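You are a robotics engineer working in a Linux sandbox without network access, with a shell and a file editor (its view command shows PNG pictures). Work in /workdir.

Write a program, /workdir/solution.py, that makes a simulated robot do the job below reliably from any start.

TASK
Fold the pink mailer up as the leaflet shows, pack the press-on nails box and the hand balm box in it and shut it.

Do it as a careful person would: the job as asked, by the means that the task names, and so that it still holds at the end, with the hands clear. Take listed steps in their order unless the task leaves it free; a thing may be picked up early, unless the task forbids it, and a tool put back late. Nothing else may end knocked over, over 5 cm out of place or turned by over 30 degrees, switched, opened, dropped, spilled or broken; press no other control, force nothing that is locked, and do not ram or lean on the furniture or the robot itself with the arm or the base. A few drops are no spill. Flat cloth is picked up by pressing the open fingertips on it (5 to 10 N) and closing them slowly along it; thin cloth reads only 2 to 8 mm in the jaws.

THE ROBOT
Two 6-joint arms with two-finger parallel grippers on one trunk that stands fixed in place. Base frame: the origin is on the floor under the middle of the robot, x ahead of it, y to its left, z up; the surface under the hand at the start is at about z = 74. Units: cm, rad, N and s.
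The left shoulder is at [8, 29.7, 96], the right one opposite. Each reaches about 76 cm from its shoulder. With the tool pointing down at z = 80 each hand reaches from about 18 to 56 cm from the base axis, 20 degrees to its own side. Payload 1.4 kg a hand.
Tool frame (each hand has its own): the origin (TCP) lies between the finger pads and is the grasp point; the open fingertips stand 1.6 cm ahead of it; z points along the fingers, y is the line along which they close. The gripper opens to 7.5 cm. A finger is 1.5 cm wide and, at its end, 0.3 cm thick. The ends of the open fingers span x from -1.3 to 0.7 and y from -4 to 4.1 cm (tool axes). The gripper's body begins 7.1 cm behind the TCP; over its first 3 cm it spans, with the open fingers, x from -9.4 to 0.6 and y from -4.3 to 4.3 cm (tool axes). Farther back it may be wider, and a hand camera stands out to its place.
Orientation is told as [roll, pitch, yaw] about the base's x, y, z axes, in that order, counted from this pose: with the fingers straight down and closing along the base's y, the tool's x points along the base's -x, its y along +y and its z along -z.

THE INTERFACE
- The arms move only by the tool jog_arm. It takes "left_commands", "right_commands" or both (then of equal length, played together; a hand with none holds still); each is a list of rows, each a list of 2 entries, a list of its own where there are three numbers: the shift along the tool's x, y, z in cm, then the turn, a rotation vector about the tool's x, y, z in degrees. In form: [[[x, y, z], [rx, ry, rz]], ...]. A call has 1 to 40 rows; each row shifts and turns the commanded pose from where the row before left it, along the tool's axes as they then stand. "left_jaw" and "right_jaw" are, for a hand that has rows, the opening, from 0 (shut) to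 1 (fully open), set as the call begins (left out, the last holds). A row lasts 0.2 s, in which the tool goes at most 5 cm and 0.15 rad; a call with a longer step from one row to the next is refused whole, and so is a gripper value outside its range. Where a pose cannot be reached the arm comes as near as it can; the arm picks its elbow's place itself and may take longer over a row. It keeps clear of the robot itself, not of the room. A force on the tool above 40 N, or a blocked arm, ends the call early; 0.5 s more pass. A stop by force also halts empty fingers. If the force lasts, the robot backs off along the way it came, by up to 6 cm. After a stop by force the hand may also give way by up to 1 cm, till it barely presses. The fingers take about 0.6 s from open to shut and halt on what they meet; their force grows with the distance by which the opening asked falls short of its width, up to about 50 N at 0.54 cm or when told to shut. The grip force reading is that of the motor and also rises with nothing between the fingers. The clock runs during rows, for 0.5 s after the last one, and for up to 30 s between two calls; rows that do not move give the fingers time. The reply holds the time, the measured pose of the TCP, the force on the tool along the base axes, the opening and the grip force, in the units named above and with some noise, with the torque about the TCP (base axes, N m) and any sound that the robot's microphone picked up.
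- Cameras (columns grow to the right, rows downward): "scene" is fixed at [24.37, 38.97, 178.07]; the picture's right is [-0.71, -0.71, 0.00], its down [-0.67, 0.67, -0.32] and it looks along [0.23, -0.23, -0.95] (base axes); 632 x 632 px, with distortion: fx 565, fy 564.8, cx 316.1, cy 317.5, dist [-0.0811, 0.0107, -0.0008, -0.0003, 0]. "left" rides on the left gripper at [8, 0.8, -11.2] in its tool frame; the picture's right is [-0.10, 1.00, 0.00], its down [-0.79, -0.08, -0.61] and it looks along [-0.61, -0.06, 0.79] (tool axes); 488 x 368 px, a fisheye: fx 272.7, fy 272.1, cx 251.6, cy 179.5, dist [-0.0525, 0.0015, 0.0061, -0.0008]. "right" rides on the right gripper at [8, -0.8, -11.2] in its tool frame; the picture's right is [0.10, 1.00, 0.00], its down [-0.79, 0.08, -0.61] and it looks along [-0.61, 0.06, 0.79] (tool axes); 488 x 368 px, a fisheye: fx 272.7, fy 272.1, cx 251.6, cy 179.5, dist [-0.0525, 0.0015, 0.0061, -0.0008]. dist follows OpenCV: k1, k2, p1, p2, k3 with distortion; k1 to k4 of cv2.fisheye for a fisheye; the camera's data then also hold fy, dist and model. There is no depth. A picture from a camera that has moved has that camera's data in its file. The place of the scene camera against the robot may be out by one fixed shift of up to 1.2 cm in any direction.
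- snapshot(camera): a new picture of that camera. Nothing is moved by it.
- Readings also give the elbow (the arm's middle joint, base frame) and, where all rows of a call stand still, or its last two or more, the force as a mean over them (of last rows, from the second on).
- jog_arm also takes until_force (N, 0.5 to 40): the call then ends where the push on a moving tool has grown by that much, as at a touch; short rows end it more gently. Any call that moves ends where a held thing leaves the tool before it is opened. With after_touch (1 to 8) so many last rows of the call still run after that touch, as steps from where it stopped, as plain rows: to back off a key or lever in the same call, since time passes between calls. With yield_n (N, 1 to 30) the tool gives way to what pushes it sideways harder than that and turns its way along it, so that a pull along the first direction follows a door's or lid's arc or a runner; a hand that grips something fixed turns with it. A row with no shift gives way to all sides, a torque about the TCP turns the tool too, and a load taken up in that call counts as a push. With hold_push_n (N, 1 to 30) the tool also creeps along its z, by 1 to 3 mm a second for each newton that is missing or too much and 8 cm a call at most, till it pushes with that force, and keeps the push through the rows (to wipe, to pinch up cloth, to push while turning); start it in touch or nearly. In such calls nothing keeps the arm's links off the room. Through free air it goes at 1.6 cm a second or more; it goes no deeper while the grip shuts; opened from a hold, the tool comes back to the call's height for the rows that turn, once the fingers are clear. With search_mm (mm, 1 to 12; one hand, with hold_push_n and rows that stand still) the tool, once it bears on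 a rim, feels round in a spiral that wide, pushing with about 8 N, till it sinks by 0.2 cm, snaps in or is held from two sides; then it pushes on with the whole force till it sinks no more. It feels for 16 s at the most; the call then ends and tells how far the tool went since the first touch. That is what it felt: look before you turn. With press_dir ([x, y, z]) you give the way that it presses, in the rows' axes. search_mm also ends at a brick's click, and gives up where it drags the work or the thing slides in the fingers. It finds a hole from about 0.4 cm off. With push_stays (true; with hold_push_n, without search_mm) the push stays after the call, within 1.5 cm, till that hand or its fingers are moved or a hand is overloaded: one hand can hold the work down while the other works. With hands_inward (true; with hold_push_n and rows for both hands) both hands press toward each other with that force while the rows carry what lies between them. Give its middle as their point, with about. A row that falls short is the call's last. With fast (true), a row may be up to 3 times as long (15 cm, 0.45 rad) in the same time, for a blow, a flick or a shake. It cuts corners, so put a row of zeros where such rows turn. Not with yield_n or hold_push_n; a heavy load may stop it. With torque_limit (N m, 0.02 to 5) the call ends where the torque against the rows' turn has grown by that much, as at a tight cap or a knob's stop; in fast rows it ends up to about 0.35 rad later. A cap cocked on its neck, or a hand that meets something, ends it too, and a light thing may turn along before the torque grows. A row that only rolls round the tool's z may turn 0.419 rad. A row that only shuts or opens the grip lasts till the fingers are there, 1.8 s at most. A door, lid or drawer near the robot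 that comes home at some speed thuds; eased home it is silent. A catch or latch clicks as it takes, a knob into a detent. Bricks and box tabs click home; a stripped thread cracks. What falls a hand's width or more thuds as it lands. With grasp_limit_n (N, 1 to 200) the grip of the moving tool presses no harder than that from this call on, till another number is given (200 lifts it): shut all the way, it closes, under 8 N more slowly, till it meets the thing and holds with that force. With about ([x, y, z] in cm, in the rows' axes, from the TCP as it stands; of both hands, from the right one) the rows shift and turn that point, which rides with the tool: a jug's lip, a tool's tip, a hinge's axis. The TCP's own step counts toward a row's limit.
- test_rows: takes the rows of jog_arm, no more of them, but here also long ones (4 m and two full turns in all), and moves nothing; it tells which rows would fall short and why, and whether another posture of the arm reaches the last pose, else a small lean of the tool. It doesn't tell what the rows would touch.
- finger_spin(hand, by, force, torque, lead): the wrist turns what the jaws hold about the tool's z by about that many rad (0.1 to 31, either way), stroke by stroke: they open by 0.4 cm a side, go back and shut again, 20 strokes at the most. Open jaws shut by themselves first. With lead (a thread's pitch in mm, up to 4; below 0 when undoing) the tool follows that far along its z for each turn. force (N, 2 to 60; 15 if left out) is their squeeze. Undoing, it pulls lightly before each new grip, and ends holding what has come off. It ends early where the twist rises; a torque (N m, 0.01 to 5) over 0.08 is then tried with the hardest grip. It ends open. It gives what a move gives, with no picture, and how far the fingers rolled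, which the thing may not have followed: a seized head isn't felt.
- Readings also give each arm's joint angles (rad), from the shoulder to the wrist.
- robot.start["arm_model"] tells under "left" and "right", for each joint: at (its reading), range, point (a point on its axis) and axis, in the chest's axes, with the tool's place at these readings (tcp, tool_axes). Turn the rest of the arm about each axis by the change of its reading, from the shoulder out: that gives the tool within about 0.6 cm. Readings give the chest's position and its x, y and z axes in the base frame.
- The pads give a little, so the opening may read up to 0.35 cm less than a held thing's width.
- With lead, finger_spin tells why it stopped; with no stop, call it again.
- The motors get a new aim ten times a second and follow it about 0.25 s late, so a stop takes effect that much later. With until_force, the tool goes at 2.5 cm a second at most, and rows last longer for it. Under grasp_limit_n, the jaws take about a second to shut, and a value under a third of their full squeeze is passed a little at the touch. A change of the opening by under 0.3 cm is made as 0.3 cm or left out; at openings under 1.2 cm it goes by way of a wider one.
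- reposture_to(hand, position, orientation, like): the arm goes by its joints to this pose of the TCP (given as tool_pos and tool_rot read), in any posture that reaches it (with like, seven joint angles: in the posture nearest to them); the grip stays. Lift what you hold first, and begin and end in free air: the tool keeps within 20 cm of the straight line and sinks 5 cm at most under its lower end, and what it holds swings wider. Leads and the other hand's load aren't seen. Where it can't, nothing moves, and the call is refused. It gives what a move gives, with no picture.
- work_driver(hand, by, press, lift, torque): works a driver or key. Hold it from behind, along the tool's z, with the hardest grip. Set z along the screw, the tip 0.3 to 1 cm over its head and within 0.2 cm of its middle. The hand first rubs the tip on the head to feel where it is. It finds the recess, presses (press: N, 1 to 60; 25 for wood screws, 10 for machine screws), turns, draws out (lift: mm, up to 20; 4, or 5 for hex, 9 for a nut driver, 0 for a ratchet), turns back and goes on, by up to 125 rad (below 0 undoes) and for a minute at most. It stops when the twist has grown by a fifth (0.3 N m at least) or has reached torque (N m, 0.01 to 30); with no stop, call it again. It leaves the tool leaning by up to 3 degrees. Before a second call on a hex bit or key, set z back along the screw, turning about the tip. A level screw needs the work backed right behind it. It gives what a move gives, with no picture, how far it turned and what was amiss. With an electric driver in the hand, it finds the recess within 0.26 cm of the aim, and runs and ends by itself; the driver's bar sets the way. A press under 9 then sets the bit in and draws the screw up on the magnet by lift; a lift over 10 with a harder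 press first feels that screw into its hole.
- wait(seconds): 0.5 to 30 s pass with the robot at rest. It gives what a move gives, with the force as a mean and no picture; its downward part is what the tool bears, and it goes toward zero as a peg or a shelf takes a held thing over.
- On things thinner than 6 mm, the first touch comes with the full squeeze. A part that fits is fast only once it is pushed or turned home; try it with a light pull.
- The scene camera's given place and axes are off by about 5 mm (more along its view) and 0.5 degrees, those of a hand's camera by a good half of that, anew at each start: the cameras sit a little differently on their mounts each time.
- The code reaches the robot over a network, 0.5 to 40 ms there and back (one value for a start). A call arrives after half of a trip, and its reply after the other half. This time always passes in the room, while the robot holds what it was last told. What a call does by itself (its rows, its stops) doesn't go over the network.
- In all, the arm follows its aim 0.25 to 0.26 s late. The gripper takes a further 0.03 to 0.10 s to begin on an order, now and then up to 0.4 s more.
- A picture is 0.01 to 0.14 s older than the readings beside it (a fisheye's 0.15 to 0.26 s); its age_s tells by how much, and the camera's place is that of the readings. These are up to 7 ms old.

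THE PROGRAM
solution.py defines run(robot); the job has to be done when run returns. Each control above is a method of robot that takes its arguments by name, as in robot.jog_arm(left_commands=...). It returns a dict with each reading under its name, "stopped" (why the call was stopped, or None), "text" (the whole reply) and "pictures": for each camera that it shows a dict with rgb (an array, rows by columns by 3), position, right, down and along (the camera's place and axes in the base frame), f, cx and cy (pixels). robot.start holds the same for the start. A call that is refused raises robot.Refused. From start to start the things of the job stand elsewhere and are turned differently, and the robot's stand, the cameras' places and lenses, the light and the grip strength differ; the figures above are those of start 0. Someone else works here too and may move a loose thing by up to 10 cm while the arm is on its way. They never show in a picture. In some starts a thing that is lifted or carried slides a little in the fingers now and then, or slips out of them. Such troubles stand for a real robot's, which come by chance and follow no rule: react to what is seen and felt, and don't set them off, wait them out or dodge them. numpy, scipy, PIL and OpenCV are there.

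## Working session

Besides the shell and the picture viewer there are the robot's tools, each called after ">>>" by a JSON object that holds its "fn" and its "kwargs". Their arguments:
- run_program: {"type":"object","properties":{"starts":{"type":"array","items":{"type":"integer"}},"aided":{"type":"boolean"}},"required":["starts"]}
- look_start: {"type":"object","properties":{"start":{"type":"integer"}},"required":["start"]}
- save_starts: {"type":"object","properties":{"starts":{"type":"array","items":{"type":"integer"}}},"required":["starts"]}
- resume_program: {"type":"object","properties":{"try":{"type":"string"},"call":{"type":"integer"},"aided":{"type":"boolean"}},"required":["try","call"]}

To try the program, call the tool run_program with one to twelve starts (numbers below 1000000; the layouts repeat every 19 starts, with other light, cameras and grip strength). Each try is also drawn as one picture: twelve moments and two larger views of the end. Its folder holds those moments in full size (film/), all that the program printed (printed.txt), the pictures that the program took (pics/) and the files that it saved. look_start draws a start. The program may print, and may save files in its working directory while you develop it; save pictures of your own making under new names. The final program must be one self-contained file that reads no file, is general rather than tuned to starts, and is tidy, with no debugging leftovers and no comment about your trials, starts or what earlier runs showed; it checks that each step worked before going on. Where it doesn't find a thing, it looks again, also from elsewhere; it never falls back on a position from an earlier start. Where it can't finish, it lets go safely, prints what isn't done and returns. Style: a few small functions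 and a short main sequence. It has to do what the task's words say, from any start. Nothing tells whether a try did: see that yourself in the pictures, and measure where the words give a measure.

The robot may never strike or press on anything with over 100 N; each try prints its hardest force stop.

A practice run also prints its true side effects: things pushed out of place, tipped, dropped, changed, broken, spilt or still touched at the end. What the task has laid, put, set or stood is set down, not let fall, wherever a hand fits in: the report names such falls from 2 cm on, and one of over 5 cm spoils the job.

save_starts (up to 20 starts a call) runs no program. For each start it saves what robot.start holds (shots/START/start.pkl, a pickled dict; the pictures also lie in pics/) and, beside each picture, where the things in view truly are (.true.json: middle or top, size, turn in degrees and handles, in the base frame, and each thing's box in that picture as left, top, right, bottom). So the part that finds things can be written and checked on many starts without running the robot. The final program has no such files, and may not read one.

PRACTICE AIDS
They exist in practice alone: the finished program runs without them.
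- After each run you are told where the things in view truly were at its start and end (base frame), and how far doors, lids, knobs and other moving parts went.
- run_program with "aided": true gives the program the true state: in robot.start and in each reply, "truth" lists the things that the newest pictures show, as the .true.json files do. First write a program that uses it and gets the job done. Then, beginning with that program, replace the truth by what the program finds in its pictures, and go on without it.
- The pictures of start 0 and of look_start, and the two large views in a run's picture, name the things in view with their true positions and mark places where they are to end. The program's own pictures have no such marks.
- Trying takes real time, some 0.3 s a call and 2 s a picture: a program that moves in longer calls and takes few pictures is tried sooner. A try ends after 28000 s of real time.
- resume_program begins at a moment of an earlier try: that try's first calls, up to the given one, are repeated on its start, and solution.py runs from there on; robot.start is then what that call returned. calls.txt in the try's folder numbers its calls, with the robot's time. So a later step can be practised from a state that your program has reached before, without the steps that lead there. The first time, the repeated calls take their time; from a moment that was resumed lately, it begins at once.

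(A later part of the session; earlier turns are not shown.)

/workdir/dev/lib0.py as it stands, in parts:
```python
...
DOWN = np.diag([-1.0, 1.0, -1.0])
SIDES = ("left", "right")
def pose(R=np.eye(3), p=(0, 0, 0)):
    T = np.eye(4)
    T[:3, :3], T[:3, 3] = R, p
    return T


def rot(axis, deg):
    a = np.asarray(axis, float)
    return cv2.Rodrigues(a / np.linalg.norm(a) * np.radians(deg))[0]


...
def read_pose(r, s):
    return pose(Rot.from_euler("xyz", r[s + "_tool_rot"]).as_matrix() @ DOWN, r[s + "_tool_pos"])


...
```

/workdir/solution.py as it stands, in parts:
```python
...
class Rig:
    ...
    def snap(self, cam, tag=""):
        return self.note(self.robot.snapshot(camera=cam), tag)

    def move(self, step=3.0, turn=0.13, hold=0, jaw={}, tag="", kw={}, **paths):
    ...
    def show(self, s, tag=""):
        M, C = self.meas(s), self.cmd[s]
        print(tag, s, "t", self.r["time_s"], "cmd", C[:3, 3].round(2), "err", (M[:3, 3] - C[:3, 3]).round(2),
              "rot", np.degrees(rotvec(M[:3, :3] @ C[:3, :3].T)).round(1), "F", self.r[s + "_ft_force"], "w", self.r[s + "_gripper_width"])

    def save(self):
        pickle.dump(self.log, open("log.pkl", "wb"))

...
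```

>>> {"fn": "run_program", "kwargs": {"starts": [0], "aided": true}}

```text
start 0: the program ran to its end; ended at 44 s after 48 calls; force stops 0; side effects: none; picture: runs/002_start0/film.png
truly, at the start (base frame, cm): pink mailer middle [34.7, 26.0, 74.1], turned -59.0 degrees; press-on nails box middle [57.0, -14.2, 75.6], turned 16.0 degrees; pink mailer inside top [35.0, 26.2, 74.3], turned -59.0 degrees; hand balm box middle [54.5, -5.2, 75.6], turned 16.0 degrees; guest towel middle [28.6, -39.0, 76.1], its own corners [[24.2, -34.2, 74.3], [30.2, -40.5, 74.6], [36.5, -49.0, 74.6], [33.8, -28.4, 74.5]], 35% lying open; pink mailer front wall middle [27.3, 21.7, 74.1], turned to 0.0 degrees (shut 90.0, open 0.0); pink mailer back wall middle [42.1, 30.4, 74.1], turned to -0.0 degrees (shut 90.0, open 0.0); pink mailer right outer wall middle [40.9, 15.5, 74.1], turned to -0.0 degrees (shut 90.0, open 0.0); pink mailer right front ear middle [33.3, 11.8, 74.1], turned to -0.0 degrees (shut 90.0, open 0.0); pink mailer right back ear middle [47.8, 20.4, 74.1], turned to 0.0 degrees (shut 90.0, open 0.0); pink mailer left outer wall middle [28.4, 36.6, 74.1], turned to -0.0 degrees (shut 90.0, open 0.0); pink mailer right wall top middle [42.6, 12.7, 74.1], turned to 0.0 degrees (shut 90.0, open 0.0); pink mailer left front ear middle [21.6, 31.6, 74.1], turned to -0.0 degrees (shut 90.0, open 0.0); pink mailer left back ear middle [36.1, 40.2, 74.1], turned to 0.0 degrees (shut 90.0, open 0.0); pink mailer left wall top middle [26.8, 39.3, 74.1], turned to 0.0 degrees (shut 90.0, open 0.0); pink mailer right inner wall middle [44.2, 10.0, 74.1], turned to 0.0 degrees (shut 90.0, open 0.0)
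truly, at the end (base frame, cm): pink mailer middle [34.7, 26.0, 74.1], turned -59.0 degrees; press-on nails box middle [57.0, -14.2, 75.6], turned 16.0 degrees; pink mailer inside top [35.0, 26.2, 74.3], turned -59.0 degrees; hand balm box middle [54.5, -5.2, 75.6], turned 16.0 degrees; guest towel middle [28.6, -39.0, 76.1], its own corners [[24.2, -34.2, 74.3], [30.2, -40.5, 74.6], [36.5, -49.0, 74.6], [33.8, -28.4, 74.5]], 35% lying open; pink mailer left inner wall middle [25.2, 42.1, 74.1], turned to 0.0 degrees (shut 90.0, open 0.0); pink mailer left wall top middle [26.8, 39.3, 74.1], turned to 0.0 degrees (shut 90.0, open 0.0); staff t-shirt middle [35.6, 73.8, 79.0], its own corners (two of the hem, then the upper outer ends) [[39.9, 83.8, 74.6], [38.1, 80.5, 74.5], [31.6, 83.5, 77.5], [33.1, 83.5, 74.8]], the middle of its top edge [33.4, 68.0, 82.2], 12% lying open; pink mailer left outer wall middle [28.4, 36.6, 74.1], turned to -0.0 degrees (shut 90.0, open 0.0); pink mailer left back ear middle [36.1, 40.2, 74.1], turned to 0.0 degrees (shut 90.0, open 0.0); wash tub middle [35.0, 73.5, 78.0], turned 0.0 degrees; pink mailer left front ear middle [21.6, 31.6, 74.1], turned to -0.0 degrees (shut 90.0, open 0.0); pink mailer left lid wing middle [44.1, 43.6, 74.1], turned to 0.0 degrees (shut 90.0, open 0.0); pink mailer back wall middle [42.1, 30.4, 74.1], turned to -0.0 degrees (shut 90.0, open 0.0); pink mailer front wall middle [27.3, 21.7, 74.1], turned to 0.0 degrees (shut 90.0, open 0.0); pink mailer lid middle [49.3, 34.6, 74.1], turned to -0.0 degrees (shut 90.0, open 0.0)
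truly, parts that move: pink mailer front wall turns from 90 (shut) to 0 (open) degrees: 0 at the start, 0 to 0 on the way, 0 at the end; pink mailer back wall turns from 90 (shut) to 0 (open) degrees: -0 at the start, -0 to -0 on the way, -0 at the end; pink mailer right outer wall turns from 90 (shut) to 0 (open) degrees: -0 at the start, -0 to -0 on the way, -0 at the end; pink mailer right front ear turns from 90 (shut) to 0 (open) degrees: -0 at the start, -0 to -0 on the way, -0 at the end; pink mailer right back ear turns from 90 (shut) to 0 (open) degrees: 0 at the start, 0 to 0 on the way, 0 at the end; pink mailer left outer wall turns from 90 (shut) to 0 (open) degrees: -0 at the start, -0 to -0 on the way, -0 at the end; pink mailer right wall top turns from 90 (shut) to 0 (open) degrees: 0 at the start, 0 to 0 on the way, 0 at the end; pink mailer left front ear turns from 90 (shut) to 0 (open) degrees: -0 at the start, -0 to -0 on the way, -0 at the end
 4.0, -0.9]
left_wrist_torque: [-0.08, 0.03, -0.06]
left_gripper_width: 7.5
left_finger_force: 0.2
left_joint angles: [0.717, 0.431, 0.0, 1.616, 1.086, 1.567, 0.714]
left_elbow: [15.8, 21.4, 120.02]
right_tool_pos: [29.86, -40.43, 98.11]
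right_tool_rot: [-0.009, 0.006, -0.003]
right_ft_force: [1.1, -0.3, 0.5]
right_wrist_torque: [-0.02, 0.0, 0.0]
right_gripper_width: 7.5
right_finger_force: 0.0
right_joint angles: [-0.349, 0.112, 0.0, 1.703, 1.328, 1.58, -0.346]
right_elbow: [10.69, -31.71, 122.21]
chest position: [0.01, 0.01, 96.0]
chest axes: [[1.0, 0.0, 0.0], [0.0, 1.0, 0.0], [0.0, 0.0, 1.0]]
 left t 21.0 cmd [28.  0. 80.] err [ 0.41 -0.13  0.6 ] rot [-0.9 -0.5 -0.1] F [0.3, -0.4, 0.2] w 0.0
 left t 22.2 cmd [28.  0. 78.] err [ 0.38 -0.17  0.56] rot [-0.8 -0.4 -0.1] F [1.1, 0.2, 1.7] w 0.0
 left t 23.3 cmd [28.  0. 77.] err [ 0.33 -0.14  0.6 ] rot [-0.8 -0.4 -0.1] F [0.2, 0.3, 1.8] w 0.0
 left t 24.6 cmd [28.   0.  76.5] err [ 0.35 -0.18  0.58] rot [-0.8 -0.4 -0.1] F [-0.4, -0.7, 1.0] w 0.0
 left t 25.7 cmd [28.  0. 76.] err [ 0.32 -0.14  0.57] rot [-0.8 -0.5 -0.1] F [1.7, 0.2, 1.6] w 0.0
 left t 26.9 cmd [28.   0.  75.5] err [ 0.38 -0.21  0.53] rot [-0.8 -0.5 -0.1] F [0.6, 0.2, 1.2] w 0.0
 left t 28.0 cmd [28.  0. 75.] err [ 0.39 -0.21  0.72] rot [-0.8 -0.5 -0.1] F [0.5, 1.4, 6.2] w 0.0
 left t 29.3 cmd [28.   0.  74.5] err [ 0.39 -0.21  1.19] rot [-0.8 -0.5 -0.1] F [-0.4, 1.6, 6.8] w 0.0
 left t 30.4 cmd [28.  0. 74.] err [ 0.38 -0.22  1.66] rot [-0.8 -0.5 -0.1] F [-1.2, 1.9, 7.6] w 0.0
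 left t 31.6 cmd [28.  0. 73.] err [ 0.37 -0.22  2.61] rot [-0.8 -0.4 -0.1] F [-1.5, 4.7, 13.1] w 0.0
 left t 32.7 cmd [28.  0. 72.] err [ 0.37 -0.21  3.57] rot [-0.8 -0.4 -0.1] F [-4.3, 5.9, 18.3] w 0.0
 left t 33.9 cmd [28.  0. 71.] err [ 0.38 -0.21  4.53] rot [-0.6  0.  -0.1] F [-3.1, 5.7, 24.0] w 0.0
 left t 35.1 cmd [28.  0. 73.] err [ 0.4  -0.23  2.63] rot [-0.7  0.  -0.1] F [1.4, 0.9, 14.5] w 0.0
 left t 36.3 cmd [28.  0. 75.] err [ 0.4  -0.21  0.72] rot [-0.6  0.  -0.1] F [-0.6, 1.3, 4.6] w 0.0
 left t 37.5 cmd [28.  0. 76.] err [ 0.35 -0.13 -0.24] rot [-0.6  0.1 -0.1] F [2.8, -1.3, -0.6] w 0.0
 left t 38.7 cmd [28.  0. 78.] err [-0.27  0.25 -0.55] rot [ 0.4  0.9 -0.2] F [1.1, -0.1, -2.0] w 0.0
left hand would fall short: row 2 (row 2: joint 4 at its end (1 is at the shoulder); short by 35.1 cm and 0.0 rad; no clear posture reaches the last pose from here)
 left t 44.3 cmd [ 20.  55. 100.] err [-0.05 -0.27 -0.11] rot [ 0.3 -0.   0.2] F [-1.8, -5.4, -3.3] w 0.0
```

```bash
cd /workdir/runs/002_start0; ls . pics film; cut -c1-700 printed.txt | grep -v '^right_\|^chest\|^left_' | head -40; head -5 calls.txt
```

```text
.:
calls.txt
film
film.png
log.pkl
pics
printed.txt
solution.py

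film:
00_0s.png
01_6s.png
02_12s.png
03_18s.png
04_23s.png
05_23s.png
06_34s.png
07_34s.png
08_36s.png
09_44s.png
10_44s.png
11_44s.png

pics:
000_left.json
000_left.png
000_right.json
000_right.png
000_scene.json
000_scene.png
002_left.json
002_left.png
005_left.json
005_left.png
009_left.json
009_left.png
012_left.json
012_left.png
016_left.json
016_left.png
019_left.json
019_left.png
023_left.json
023_left.png
029_left.json
029_left.png
030_scene.json
030_scene.png
035_left.json
035_left.png
036_scene.json
036_scene.png
043_left.json
043_left.png
044_scene.json
044_scene.png
047_left.json
047_left.png
048_scene.json
048_scene.png
054_scene.json
054_scene.png
['stopped', 'text', 'time_s', 'left_tool_pos', 'left_tool_rot', 'left_ft_force', 'left_wrist_torque', 'left_gripper_width', 'left_finger_force', 'left_joint angles', 'left_elbow', 'right_tool_pos', 'right_tool_rot', 'right_ft_force', 'right_wrist_torque', 'right_gripper_width', 'right_finger_force', 'right_joint angles', 'right_elbow', 'chest position', 'chest axes', 'truth', 'pictures', 'arm_model'] ['Refused', '__class__', '__copy__', '__deepcopy__', '__delattr__', '__dict__', '__dir__', '__doc__', '__eq__', '__firstlineno__', '__format__', '__ge__', '__getattr__', '__getattribute__', '__getstate__', '__gt__', '__hash__', '__init__', '__init_subclass__', '__le__', '__lt__', '__module__', '
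['pink mailer', 'press-on nails box', 'pink mailer inside', 'hand balm box', 'guest towel', 'pink mailer front wall', 'pink mailer back wall', 'pink mailer right outer wall', 'pink mailer right front ear', 'pink mailer right back ear', 'pink mailer left outer wall', 'pink mailer right wall top', 'pink mailer left front ear', 'pink mailer left back ear', 'pink mailer left wall top', 'pink mailer right inner wall']
time_s: 1.2
left joints allow a turn about the tool's z of: [2.269, -1.92]
right joints allow a turn about the tool's z of: [2.443, -1.745]
 left t 1.2 cmd [35.12 24.51 95.22] err [0.01 0.02 0.  ] rot [0. 0. 0.] F [-1.1, 0.1, 0.1] w 7.5
 right t 1.2 cmd [ 29.86 -40.42  98.11] err [0.01 0.   0.  ] rot [0. 0. 0.] F [0.7, 0.5, 0.3] w 7.5
taken ['stopped', 'text', 'taken', 'truth', 'pictures']
 left t 2.2 cmd [ 35.  24. 100.] err [-0.18  0.18 -0.4 ] rot [-0.2  0.5 -0.3] F [-4.4, 2.1, -2.7] w 7.5
 left t 3.5 cmd [ 35.  24. 100.] err [-0.16  0.14 -0.28] rot [-0.3  0.4 -0.3] F [-1.8, 1.5, -2.1] w 7.5
 left t 4.7 cmd [ 45.  30. 100.] err [-3.6  -2.26  0.03] rot [-0.3 -0.4 -0.1] F [-6.7, -0.3, -3.9] w 7.5
 left t 6.1 cmd [ 45.  30. 100.] err [-3.55 -2.26  0.1 ] rot [-0.3 -0.6 -0. ] F [-4.2, 0.4, -1.2] w 7.5
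 left t 7.5 cmd [ 35.  24. 100.] err [-3.3  -1.99 -0.27] rot [-0.2  0.4 -0.1] F [5.5, -0.8, 3.0] w 7.5
 left t 8.8 cmd [ 35.  24. 100.] err [-3.33 -2.01 -0.27] rot [-0.2  0.5 -0.2] F [3.5, -0.3, 1.0] w 7.5
 left t 10.6 cmd [35. 10. 90.] err [-3.63 -1.7  -0.06] rot [-0.1  0.5 -0.1] F [-4.1, 4.4, -0.8] w 7.5
 left t 12.0 cmd [35. 10. 90.] err [-3.64 -1.71 -0.06] rot [-0.2  0.5 -0.2] F [-3.8, 2.8, -0.9] w 7.5
 left t 13.8 cmd [ 35.  24. 100.] err [-3.47 -2.25 -0.64] rot [-0.2  0.8  0. ] F [1.0, -1.2, -0.6] w 7.5
 left t 15.1 cmd [ 35.  24. 100.] err [-3.47 -2.24 -0.64] rot [-0.1  0.8  0.1] F [-0.4, -0.9, -2.8] w 7.5
 left t 16.7 cmd [40. 28. 88.] err [-3.16 -2.34  0.35] rot [-0.4 -0.9  0.1] F [-2.0, -0.3, 2.1] w 7.5
 left t 18.1 cmd [40. 28. 88.] err [-3.17 -2.34  0.35] rot [-0.4 -0.8  0.1] F [0.3, 0.0, 1.2] w 7.5
repost left t 19.3 cmd [30.  5. 90.] err [0.04 0.1  0.07] rot [-0.6 -0.3 -0.2] F [-3.7, 4.0, -0.9] w 7.5
time_s: 19.3
 left t 21.0 cmd [28.  0. 80.] err [ 0.41 -0.13  0.6 ] rot [-0.9 -0.5 -0.1] F [0.3, -0.4, 0.2] w 0.0
 left t 22.2 cmd [28.  0. 78.] err [ 0.38 -0.17  0.56] rot [-0.8 -0.4 -0.1] F [1.1, 0.2, 1.7] w 0.0
 left t 23.3 cmd [28.  0. 77.] err [ 0.33 -0.14  0.6 ] rot [-0.8 -0.4 -0.1] F [0.2, 0.3, 1.8] w 0.0
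 left t 24.6 cmd [28.   0.  76.5] err [ 0.35 -0.18  0.58] rot [-0.8 -0.4 -0.1] F [-0.4, -0.7, 1.0] w 0.0
 left t 25.7 cmd [28.  0. 76.] err [ 0.32 -0.14  0.57] rot [-0.8 -0.5 -0.1] F [1.7, 0.2, 1.6] w 0.0
 left t 26.9 cmd [28.   0.  75.5] err [ 0.38 -0.21  0.53] rot [-0.8 -0.5 -0.1] F [0.6, 0.2, 1.2] w 0.0
 left t 28.0 cmd [28.  0. 75.] err [ 0.39 -0.21  0.72] rot [-0.8 -0.5 -0.1] F [0.5, 1.4, 6.2] w 0.0
 left t 29.3 cmd [28.   0.  74.5] err [ 0.39 -0.21  1.19] rot [-0.8 -0.5 -0.1] F [-0.4, 1.6, 6.8] w 0.0
 left t 30.4 cmd [28.  0. 74.] err [ 0.38 -0.22  1.66] rot [-0.8 -0.5 -0.1] F [-1.2, 1.9, 7.6] w 0.0
 left t 31.6 cmd [28.  0. 73.] err [ 0.37 -0.22  2.61] rot [-0.8 -0.4 -0.1] F [-1.5, 4.7, 13.1] w 0.0
 left t 32.7 cmd [28.  0. 72.] err [ 0.37 -0.21  3.57] rot [-0.8 -0.4 -0.1] F [-4.3, 5.9, 18.3] w 0.0
 left t 33.9 cmd [28.  0. 71.] err [ 0.38 -0.21  4.53] rot [-0.6  0.  -0.1] F [-3.1, 5.7, 24.0] w 0.0
 left t 35.1 cmd [28.  0. 73.] err [ 0.4  -0.23  2.63] rot [-0.7  0.  -0.1] F [1.4, 0.9, 14.5] w 0.0
 left t 36.3 cmd [28.  0. 75.] err [ 0.4  -0.21  0.72] rot [-0.6  0.  -0.1] F [-0.6, 1.3, 4.6] w 0.0
 left t 37.5 cmd [28.  0. 76.] err [ 0.35 -0.13 -0.24] rot [-0.6  0.1 -0.1] F [2.8, -1.3, -0.6] w 0.0
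 left t 38.7 cmd [28.  0. 78.] err [-0.27  0.25 -0.55] rot [ 0.4  0.9 -0.2] F [1.1, -0.1, -2.0] w 0.0
left hand would fall short: row 2 (row 2: joint 4 at its end (1 is at the shoulder); short by 35.1 cm and 0.0 rad; no clear posture reaches the last pose from here)
 left t 44.3 cmd [ 20.  55. 100.] err [-0.05 -0.27 -0.11] rot [ 0.3 -0.   0.2] F [-1.8, -5.4, -3.3] w 0.0
1 1.2 s jog_arm
2 1.2 s snapshot
3 2.2 s jog_arm
4 3.5 s jog_arm
5 3.6 s snapshot
```

View /workdir/runs/002_start0/film.png

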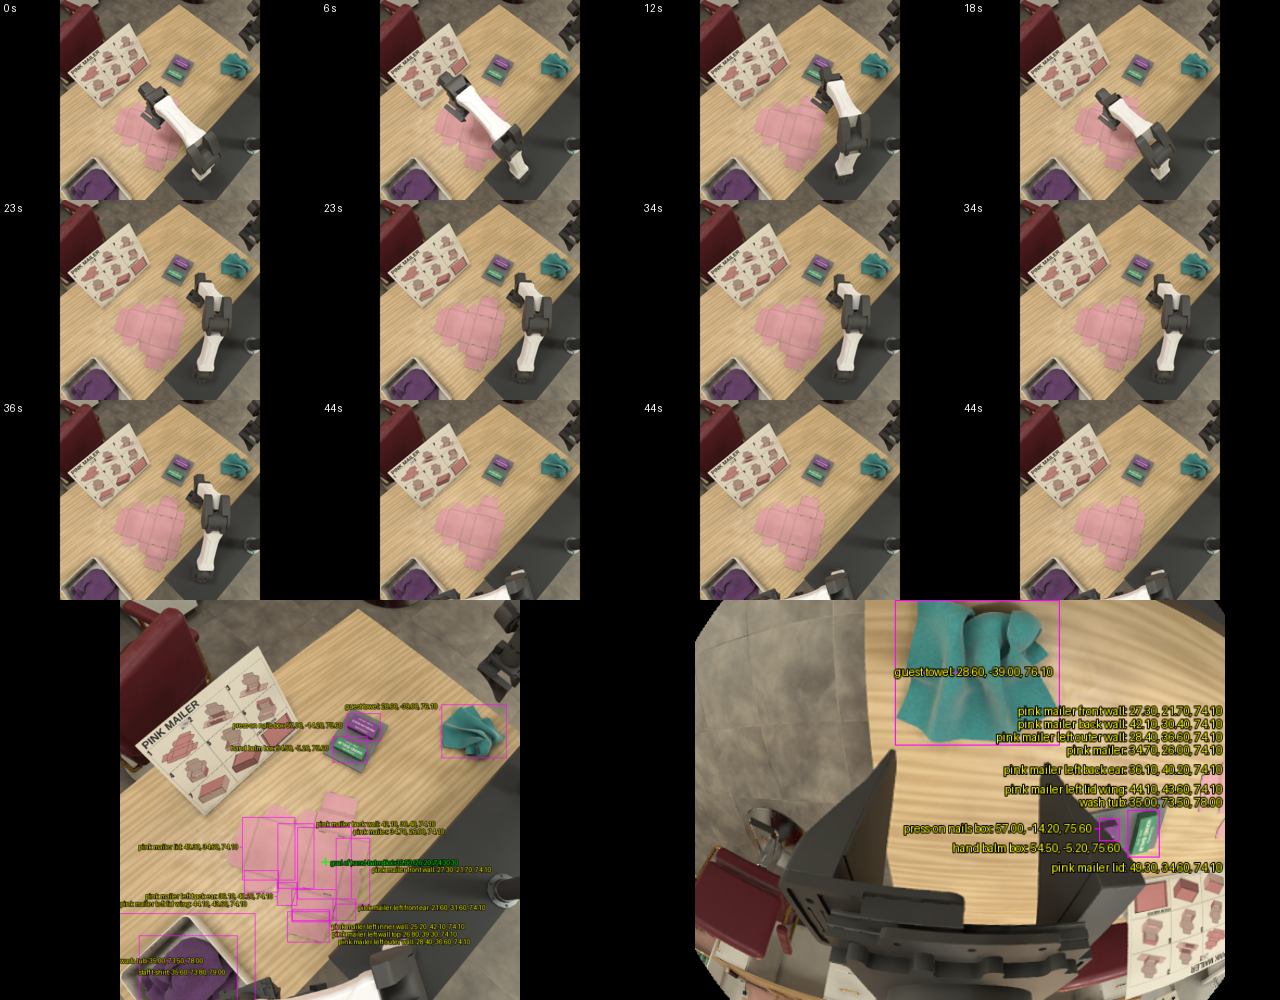

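```bash
cd /workdir/dev && cat > t.py <<'EOF'
import pickle,numpy as np,cv2,json
from lib0 import *
np.set_printoptions(precision=3,suppress=True,linewidth=200)
for s in [0,5]:
  d=pickle.load(open(f'../shots/{s}/start.pkl','rb'))
  for side in SIDES:
    m=d['arm_model'][side]
    q=np.array([0,0,0,np.pi/2,0,np.pi/2,0])
    T=np.eye(4);
    for i in range(7):
        if i==2: continue
        a=np.array(m['axis'][i]);p=np.array(m['point'][i])
        print(i,T[:3,:3]@p+T[:3,3],T[:3,:3]@a)
        R=rot(a,np.degrees(q[i]-m['at'][i])); T=T@pose(R,p-R@p)
    print((T@pose(np.array(m['tool_axes']).T,m['tcp']))[:3].ravel())
def proj(pic,P):
    R=np.array([pic['right'],pic['down'],pic['along']]);X=(P-pic['position'])@R.T
    k=pic['dist']
    if pic['model']=='fisheye':
        r=np.hypot(X[...,0],X[...,1]);th=np.arctan2(r,X[...,2]);t2=th*th
        s=th*(1+t2*(k[0]+t2*(k[1]+t2*(k[2]+t2*k[3]))))/np.maximum(r,1e-9);x=X[...,0]*s;y=X[...,1]*s
    else:
        a=X[...,0]/X[...,2];b=X[...,1]/X[...,2];r2=a*a+b*b;s=1+r2*(k[0]+r2*(k[1]+r2*k[4]))
        x=a*s+2*k[2]*a*b+k[3]*(r2+2*a*a);y=b*s+k[2]*(r2+2*b*b)+2*k[3]*a*b
    return np.stack([x*pic['f']+pic['cx'],y*pic['fy']+pic['cy']],-1)
L=pickle.load(open('../runs/002_start0/log.pkl','rb'))
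pics=[(c,p) for e in L for c,p in e['r'].get('pictures',{}).items()]
print([c for c,p in pics])
U,V=np.meshgrid(np.arange(-25,25,1/12),np.arange(30,-15,-1/12))
R=rot([0,0,1],-59.3)
P=np.stack([U,V,0*U],-1)@R.T+[34.7,26,74.2]
out=[]
for i in [0,1,2,4,6,-1]:
    p=pics[i][1];m=proj(p,P).astype(np.float32)
    im=cv2.remap(p['rgb'][:,:,::-1].copy(),m[...,0],m[...,1],cv2.INTER_CUBIC)
    cv2.rectangle(im,(int((25-9.32)*12),int((30-5.65)*12)),(int((25+9.32)*12),int((30+5.65)*12)),(255,0,0),1)
    out.append(im)
cv2.imwrite('../v/a.png',np.vstack([np.hstack(out[:3]),np.hstack(out[3:])]))
EOF
python3 t.py
```

```text
0 [ 6.   30.   -4.09] [ 0.  0. -1.]
1 [ 7.996 29.996  0.   ] [-0.  1.  0.]
3 [ 7.999 29.998 26.404] [-0.  1. -0.]
4 [32.504 29.997 32.405] [-0.  1. -0.]
5 [39.903 29.994 36.348] [0. 0. 1.]
6 [43.434 29.999 32.403] [-1. -0.  0.]
[-0.    -0.     1.    56.539 -0.     1.     0.    29.998 -1.    -0.    -0.    27.998]
0 [  6.   -30.    -4.09] [0. 0. 1.]
1 [  7.999 -29.997   0.   ] [0. 1. 0.]
3 [  7.996 -29.996  26.396] [ 0.  1. -0.]
4 [ 32.5   -29.996  32.4  ] [0. 1. 0.]
5 [ 39.902 -30.     36.353] [-0.  0. -1.]
6 [ 43.43  -30.002  32.403] [ 1. -0. -0.]
[ -0.      0.      1.     56.532  -0.      1.     -0.    -29.997  -1.     -0.     -0.     27.998]
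0 [ 6.   30.   -4.09] [ 0.  0. -1.]
1 [ 8.006 29.996  0.   ] [0. 1. 0.]
3 [ 7.998 29.992 26.402] [ 0.  1. -0.]
4 [32.498 30.    32.4  ] [ 0.  1. -0.]
5 [39.906 30.001 36.352] [ 0. -0.  1.]
6 [43.428 30.004 32.403] [-1.  0.  0.]
[-0.     0.     1.    56.527 -0.     1.    -0.    30.003 -1.    -0.    -0.    27.996]
0 [  6.   -30.    -4.09] [0. 0. 1.]
1 [  7.998 -30.001   0.   ] [0. 1. 0.]
3 [  8.    -30.003  26.398] [0. 1. 0.]
4 [ 32.506 -29.999  32.401] [ 0.  1. -0.]
5 [ 39.909 -29.996  36.343] [-0.  0. -1.]
6 [ 43.437 -30.     32.396] [ 1. -0. -0.]
[ -0.      0.      1.     56.534   0.      1.     -0.    -29.999  -1.      0.     -0.     27.995]
['left', 'left', 'left', 'left', 'left', 'left', 'left', 'left', 'scene', 'left', 'scene', 'left', 'scene', 'left', 'scene', 'scene']
```

View /workdir/v/a.png

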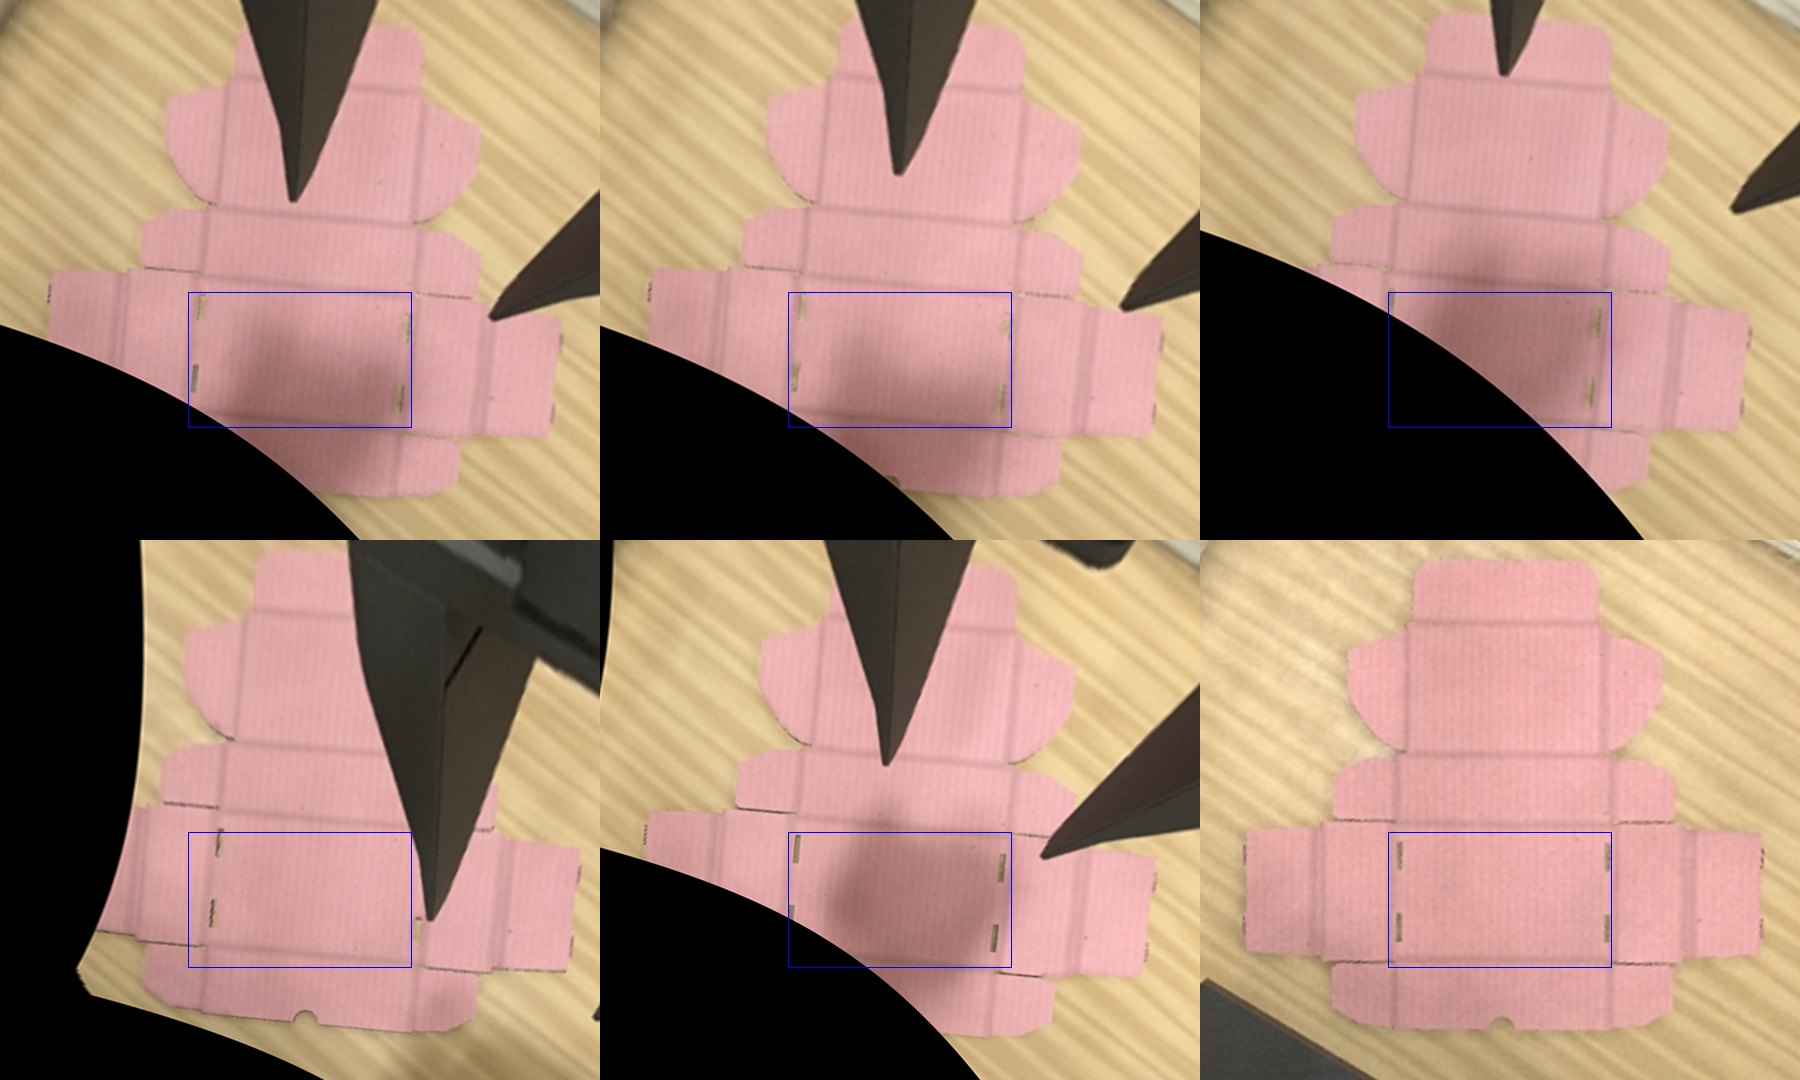

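```bash
cd /workdir/dev && cat > kin0.py <<'EOF'

LOW = np.array([-2.5, -1.536, 0.035, -1.536, 0.035, -2.059])
HIGH = np.array([2.5, 2.059, 3.054, 1.536, 3.107, 2.059])
SIGN = {"left": 1, "right": -1}
UPPER, FORE, BEND = 26.4, np.hypot(24.5, 6.0), np.arctan2(6.0, 24.5)
FLANGE = np.array([[0, 0, 1.0], [0, 1, 0], [-1, 0, 0]])


def rx(a):
    c, s = np.cos(a), np.sin(a)
    return np.array([[1, 0, 0], [0, c, -s], [0, s, c]])


def ry(a):
    c, s = np.cos(a), np.sin(a)
    return np.array([[c, 0, s], [0, 1, 0], [-s, 0, c]])


def rz(a):
    c, s = np.cos(a), np.sin(a)
    return np.array([[c, -s, 0], [s, c, 0], [0, 0, 1]])


def fk(side, q):
    g = SIGN[side]
    R1 = rz(-g * q[0])
    R3 = R1 @ ry(q[1] + q[2] - np.pi / 2)
    R4 = R3 @ ry(q[3])
    p = [6, 30 * g, 96] + R1 @ [2 + UPPER * np.sin(q[1]), 0, UPPER * np.cos(q[1])] + R3 @ [24.5, 0, 6] + R4 @ [7.4, 0, 0]
    R = R4 @ rz(g * (q[4] - np.pi / 2)) @ rx(-g * q[5]) @ FLANGE
    return pose(R, p + R @ [4.4, 0, 16.63])


def ik(side, T):
    g = SIGN[side]
    w = T[:3, 3] - T[:3, :3] @ [4.4, 0, 16.63] - [6, 30 * g, 96]
    yaw = np.arctan2(w[1], w[0])
    R = rz(-yaw) @ T[:3, :3] @ FLANGE.T
    pitch, swing, roll = np.arctan2(-R[2, 0], R[0, 0]), np.arcsin(R[1, 0]), np.arctan2(-R[1, 2], R[1, 1])
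    if pitch < -np.pi / 2:
        pitch += 2 * np.pi
    r, z = np.hypot(w[0], w[1]) - 2 - 7.4 * np.cos(pitch), w[2] + 7.4 * np.sin(pitch)
    elbow = np.arccos(np.clip((r * r + z * z - UPPER ** 2 - FORE ** 2) / (2 * UPPER * FORE), -1, 1))
    lift = np.arctan2(r, z) - np.arctan2(FORE * np.sin(elbow), UPPER + FORE * np.cos(elbow))
    return np.array([-g * yaw, lift, elbow + BEND, pitch + np.pi / 2 - lift - elbow - BEND, g * swing + np.pi / 2, -g * roll])


def margin(side, T):
    q = ik(side, T)
    return min((q - LOW).min(), (HIGH - q).min(), q[2] - BEND - 0.2)


def joints(r, s):
    return np.delete(r[s + "_joint angles"], 2)


def project(pic, P, C=None):
    if C is None:
        C = pose(np.array([pic["right"], pic["down"], pic["along"]]).T, pic["position"])
    X = (P - C[:3, 3]) @ C[:3, :3]
    k = pic["dist"]
    if pic["model"] == "fisheye":
        r = np.hypot(X[..., 0], X[..., 1])
        t = np.arctan2(r, X[..., 2])
        t2 = t * t
        s = t * (1 + t2 * (k[0] + t2 * (k[1] + t2 * (k[2] + t2 * k[3])))) / np.maximum(r, 1e-9)
        x, y = X[..., 0] * s, X[..., 1] * s
    else:
        a, b = X[..., 0] / X[..., 2], X[..., 1] / X[..., 2]
        r2 = a * a + b * b
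        s = 1 + r2 * (k[0] + r2 * (k[1] + r2 * k[4]))
        x = a * s + 2 * k[2] * a * b + k[3] * (r2 + 2 * a * a)
        y = b * s + k[2] * (r2 + 2 * b * b) + 2 * k[3] * a * b
    return np.stack([x * pic["f"] + pic["cx"], y * pic["fy"] + pic["cy"]], -1)


def unit(v):
    return np.asarray(v, float) / np.linalg.norm(v)


def aim(z, x):
    z = unit(z)
    y = unit(np.cross(z, x))
    return np.array([np.cross(y, z), y, z]).T
EOF
cat lib0.py kin0.py > L0.py; cat > t.py <<'EOF'
from L0 import *
np.set_printoptions(precision=2,suppress=True,linewidth=200)
L=pickle.load(open('../runs/002_start0/log.pkl','rb'))
for e in L[2:4]+L[19:]:
    r=e['r']
    if 'left_tool_pos' not in r: continue
    q=joints(r,'left');M=read_pose(r,'left')
    print((fk('left',q)-M)[:3,3],np.abs(ik('left',M)-q).max().round(3),np.abs(ik('right',read_pose(r,'right'))-joints(r,'right')).max().round(3),q,np.degrees(ik('left',e['cmd']['left'])-q))
for z in [76,82,88,94]:
  print(z,[(t,[x for x in range(10,90) if margin('left',pose(ry(-np.radians(t))@DOWN,(6+x,30,z)))>0.02][::-1][0]) for t in [-45,-30,-15,0,15,30,45,60] if any(margin('left',pose(ry(-np.radians(t))@DOWN,(6+x,30,z)))>0.02 for x in range(10,90))])
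EOF
python3 t.py
```

```text
[-0.    0.02  0.01] 0.001 0.001 [0.17 0.26 1.47 1.42 1.57 0.17] [ 0.39  0.11 -1.12  0.52  0.27  0.56]
[ 0.   -0.01 -0.01] 0.001 0.001 [0.17 0.26 1.46 1.42 1.57 0.17] [ 0.27  0.11 -0.89  0.41  0.27  0.56]
[-0.02  0.05 -0.03] 0.001 0.001 [0.72 0.43 1.62 1.09 1.57 0.71] [ 0.28  0.64 -0.79  0.65  0.22  0.45]
[-0.04 -0.    0.01] 0.002 0.001 [0.84 0.65 1.68 0.8  1.57 0.84] [ 0.35  0.79  0.3  -0.14  0.22  0.47]
[-0.06 -0.03 -0.01] 0.002 0.001 [0.84 0.69 1.7  0.74 1.57 0.84] [ 0.24  0.66  0.37 -0.2   0.22  0.35]
[-0.02 -0.05 -0.01] 0.001 0.001 [0.84 0.71 1.71 0.71 1.57 0.84] [ 0.24  0.82  0.22 -0.15  0.22  0.35]
[-0.04 -0.   -0.02] 0.001 0.001 [0.84 0.72 1.71 0.7  1.57 0.84] [ 0.24  0.72  0.31 -0.25  0.22  0.35]
[-0.05 -0.   -0.03] 0.003 0.001 [0.84 0.73 1.72 0.68 1.57 0.84] [ 0.24  0.81  0.09 -0.12  0.22  0.35]
[-0.04 -0.01 -0.03] 0.001 0.001 [0.84 0.75 1.72 0.66 1.57 0.84] [ 0.24  0.67  0.26 -0.03  0.22  0.35]
[-0.02 -0.04 -0.  ] 0.001 0.001 [0.84 0.75 1.72 0.65 1.57 0.84] [ 0.24  0.95  0.34 -0.34  0.22  0.35]
[-0.02 -0.04  0.03] 0.001 0.001 [0.84 0.75 1.72 0.65 1.57 0.84] [ 0.24  1.65  0.46 -1.16  0.22  0.35]
[-0.03 -0.02 -0.02] 0.001 0.001 [0.84 0.76 1.72 0.65 1.57 0.84] [ 0.24  2.24  0.56 -1.9   0.22  0.35]
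[-0.02 -0.02  0.03] 0.001 0.001 [0.84 0.76 1.72 0.65 1.57 0.84] [ 0.24  3.68  0.69 -3.48  0.22  0.35]
[ 0.   -0.05  0.03] 0.001 0.001 [0.84 0.76 1.72 0.65 1.57 0.84] [ 0.24  5.11  0.74 -4.89  0.22  0.35]
[-0.03 -0.03 -0.03] 0.002 0.001 [0.84 0.77 1.71 0.66 1.56 0.84] [ 0.35  6.12  1.27 -6.96  0.5   0.47]
[-0.04 -0.02 -0.02] 0.001 0.001 [0.84 0.76 1.71 0.66 1.56 0.84] [ 0.35  3.28  1.26 -4.05  0.5   0.47]
[ 0.01  0.08 -0.03] 0.002 0.001 [0.84 0.76 1.71 0.67 1.56 0.84] [ 0.47  0.55  0.91 -1.09  0.39  0.52]
[-0.01  0.02  0.05] 0.002 0.001 [0.84 0.76 1.71 0.67 1.56 0.84] [ 0.47 -0.57  0.49  0.4   0.5   0.47]
[ 0.02  0.01 -0.02] 0.001 0.001 [0.85 0.72 1.71 0.73 1.56 0.84] [ 0.18 -0.83 -0.26  0.21  0.5   0.35]
[ 0.03 -0.01  0.01] 0.001 0.001 [-1.05  0.21  1.51  1.41  1.57 -0.01] [-0.26  0.9  -1.28  0.7  -0.13 -0.36]
76 [(-45, 27), (-30, 35), (-15, 42), (0, 48), (15, 55), (30, 61), (45, 67), (60, 71)]
82 [(-45, 25), (-30, 32), (-15, 41), (0, 47), (15, 54), (30, 60), (45, 66), (60, 71)]
88 [(-45, 19), (-30, 28), (-15, 37), (0, 46), (15, 52), (30, 59), (45, 65), (60, 71)]
94 [(-30, 18), (-15, 31), (0, 42), (15, 50), (30, 57), (45, 63), (60, 70)]
```

```bash
cd /workdir/dev && cat > aid0.py <<'EOF'

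import builtins
OUT = open("out.txt", "w")
def print(*a):
    builtins.print(*a, file=OUT, flush=True)
np.set_printoptions(precision=2, suppress=True, linewidth=200)
SHORT = {"front wall": "F", "back wall": "B", "right outer wall": "Ro", "left outer wall": "Lo", "right wall top": "Rt", "left wall top": "Lt",
         "right inner wall": "Ri", "left inner wall": "Li", "right front ear": "RF", "left front ear": "LF", "right back ear": "RB", "left back ear": "LB",
         "lid": "lid", "left lid wing": "Lw", "right lid wing": "Rw", "tuck flap": "T"}
def truth(r):
    ang, M = {}, None
    for t in r["truth"]:
        if t["name"] == "pink mailer":
            yaw = t["yaw"]
            M = pose(rz(np.radians(yaw)), t["centre"][:2] + [74]); info = (t["centre"], yaw, t["tilt"])
        elif "now" in t:
            ang[SHORT[t["name"][12:]]] = t["now"]
    return M, ang, (info if M is not None else None)
def state(g, tag, cams=("scene",)):
    A = {}; M = I = None
    for c in cams:
        m, ang, info = truth(g.snap(c, tag)); A.update(ang)
        if m is not None: M, I = m, info
    print("##", tag, len(g.log), I, " ".join(f"{k}={A[k]:.0f}" for k in SHORT.values() if k in A and abs(A[k]) > 0.6), "| unseen", ",".join(k for k in SHORT.values() if k not in A))
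    return M, A
def tip(M, R, p, off=(0, 0, 1.6)):
    return M @ pose(R, np.array(p) - R @ off)
EOF
cat > e2.py <<'EOF'

def run(robot):
    g = Rig(robot)
    try:
        M, _, _ = truth(robot.start)
        Rl = aim([0, 0, -1], [0, -1, 0])
        g.move(left=[tip(M, Rl, [0, 0, 4])]); g.move(left=[tip(M, Rl, [0, 0, -1])], step=1); g.show("left")
        M2 = pose(rz(-np.pi / 2), (36, 6, 74))
        g.move(left=tip(M2, Rl, [0, 0, -1]), step=1); g.show("left")
        g.move(left=tip(M2, Rl, [0, 0, 6]))
        Rh = aim([0.5, 0.1, -1], [0, -1, 0])
        g.move(left=tip(M2, Rh, [-5, 0, 6]), jaw=dict(left=0))
        M, _ = state(g, "dragged")
        g.move(left=tip(M, Rh, [-5, 0, -2]), step=1); g.show("left")
        for name, R, jaw, off in [("vert closed", aim([0, 0, -1], [0, -1, 0]), 0, (0, 0, 1.6)),
                             ("45 closed", aim([-1, 0, -1], [0, -1, 0]), 0, (0, 0, 1.6)),
                             ("60 open", aim([-1.7, 0, -1], [0, -1, 0]), 1, (0, -3.9, 1.6))]:
            print(name, ik("right", tip(M, R, [24, 0, 3], off)))
            g.move(right=tip(M, R, [24, 0, 8], off), jaw=dict(right=jaw))
            g.move(right=tip(M, R, [24, 0, -0.8], off), step=1); g.show("right")
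            g.move(right=tip(M, R, [20.3, 0, -0.8], off), step=0.5); g.show("right")
            state(g, name + " pushed", ("scene", "right"))
            g.move(right=tip(M, R, [19.8, 0, 2.5], off), step=0.5); g.show("right")
            state(g, name + " lifted", ("scene", "right"))
            g.move(right=tip(M, R, [25, 0, 3], off), step=1)
            M, _ = state(g, name + " released")
    finally:
        g.save()
EOF
cat L0.py aid0.py e2.py > ../solution.py
```

```text
(no output)
```

>>> {"fn": "run_program", "kwargs": {"starts": [8], "aided": true}}

```text
start 8: the program ran to its end; ended at 42 s after 37 calls; force stops 0; side effects: order box is still touched; picture: runs/003_start8/film.png
truly, at the start (base frame, cm): pink mailer middle [26.1, 8.5, 74.1], turned -93.0 degrees; press-on nails box middle [46.8, -28.3, 75.6], turned -105.0 degrees; pink mailer inside top [26.5, 8.5, 74.3], turned -93.0 degrees; hand balm box middle [55.8, -30.7, 75.6], turned -105.0 degrees; guest towel middle [23.6, -49.0, 76.1], its own corners [[19.2, -44.2, 74.3], [25.2, -50.5, 74.6], [31.5, -59.0, 74.6], [28.8, -38.4, 74.5]], 35% lying open; pink mailer back wall middle [34.7, 8.0, 74.1], turned to -0.0 degrees (shut 90.0, open 0.0); pink mailer front wall middle [17.6, 8.9, 74.1], turned to 0.0 degrees (shut 90.0, open 0.0); pink mailer left outer wall middle [26.8, 20.7, 74.1], turned to -0.0 degrees (shut 90.0, open 0.0); pink mailer right outer wall middle [25.5, -3.7, 74.1], turned to -0.0 degrees (shut 90.0, open 0.0); pink mailer left back ear middle [35.1, 19.5, 74.1], turned to 0.0 degrees (shut 90.0, open 0.0); pink mailer left front ear middle [18.3, 20.4, 74.1], turned to -0.0 degrees (shut 90.0, open 0.0); pink mailer right back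 ear middle [33.9, -3.4, 74.1], turned to 0.0 degrees (shut 90.0, open 0.0); pink mailer right front ear middle [17.1, -2.5, 74.1], turned to -0.0 degrees (shut 90.0, open 0.0); pink mailer left wall top middle [26.9, 24.0, 74.1], turned to 0.0 degrees (shut 90.0, open 0.0); pink mailer right wall top middle [25.3, -7.0, 74.1], turned to 0.0 degrees (shut 90.0, open 0.0); pink mailer lid middle [43.1, 7.6, 74.1], turned to -0.0 degrees (shut 90.0, open 0.0)
truly, at the end (base frame, cm): pink mailer middle [32.1, 5.9, 74.1], turned -88.0 degrees; press-on nails box middle [46.8, -28.3, 75.6], turned -105.0 degrees; pink mailer inside top [32.5, 5.9, 74.3], turned -88.0 degrees; hand balm box middle [55.8, -30.7, 75.6], turned -105.0 degrees; pink mailer left outer wall middle [31.6, 18.2, 74.2], turned to 0.0 degrees (shut 90.0, open 0.0); pink mailer right inner wall middle [32.8, -12.7, 74.3], turned to 1.1 degrees (shut 90.0, open 0.0); pink mailer left back ear middle [40.0, 17.7, 74.2], turned to 0.0 degrees (shut 90.0, open 0.0); pink mailer back wall middle [40.6, 6.3, 74.2], turned to 0.0 degrees (shut 90.0, open 0.0); pink mailer left wall top middle [31.4, 21.4, 74.2], turned to -0.0 degrees (shut 90.0, open 0.0); pink mailer right wall top middle [32.7, -9.5, 74.2], turned to 1.0 degrees (shut 90.0, open 0.0); pink mailer left front ear middle [23.2, 17.0, 74.2], turned to 0.0 degrees (shut 90.0, open 0.0); pink mailer front wall middle [23.6, 5.6, 74.2], turned to 0.0 degrees (shut 90.0, open 0.0); pink mailer left inner wall middle [31.3, 24.6, 74.2], turned to -0.0 degrees (shut 90.0, open 0.0); pink mailer right outer wall middle [32.6, -6.3, 74.2], turned to 0.3 degrees (shut 90.0, open 0.0); pink mailer left lid wing middle [48.7, 17.0, 74.2], turned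 to 0.0 degrees (shut 90.0, open 0.0); pink mailer lid middle [49.0, 6.6, 74.2], turned to 0.0 degrees (shut 90.0, open 0.0)
truly, parts that move: pink mailer back wall turns from 90 (shut) to 0 (open) degrees: -0 at the start, -0 to -0 on the way, 0 at the end; pink mailer front wall turns from 90 (shut) to 0 (open) degrees: 0 at the start, 0 to 0 on the way, 0 at the end; pink mailer left outer wall turns from 90 (shut) to 0 (open) degrees: -0 at the start, -0 to -0 on the way, 0 at the end; pink mailer right outer wall turns from 90 (shut) to 0 (open) degrees: -0 at the start, -0 to 5.4 on the way, 0.3 at the end; pink mailer left back ear turns from 90 (shut) to 0 (open) degrees: 0 at the start, 0 to 0 on the way, 0 at the end; pink mailer left front ear turns from 90 (shut) to 0 (open) degrees: -0 at the start, -0 to -0 on the way, 0 at the end; pink mailer right back ear turns from 90 (shut) to 0 (open) degrees: 0 at the start, 0 to 0 on the way, 0 at the end; pink mailer right front ear turns from 90 (shut) to 0 (open) degrees: -0 at the start, -0 to -0 on the way, 0 at the end
```

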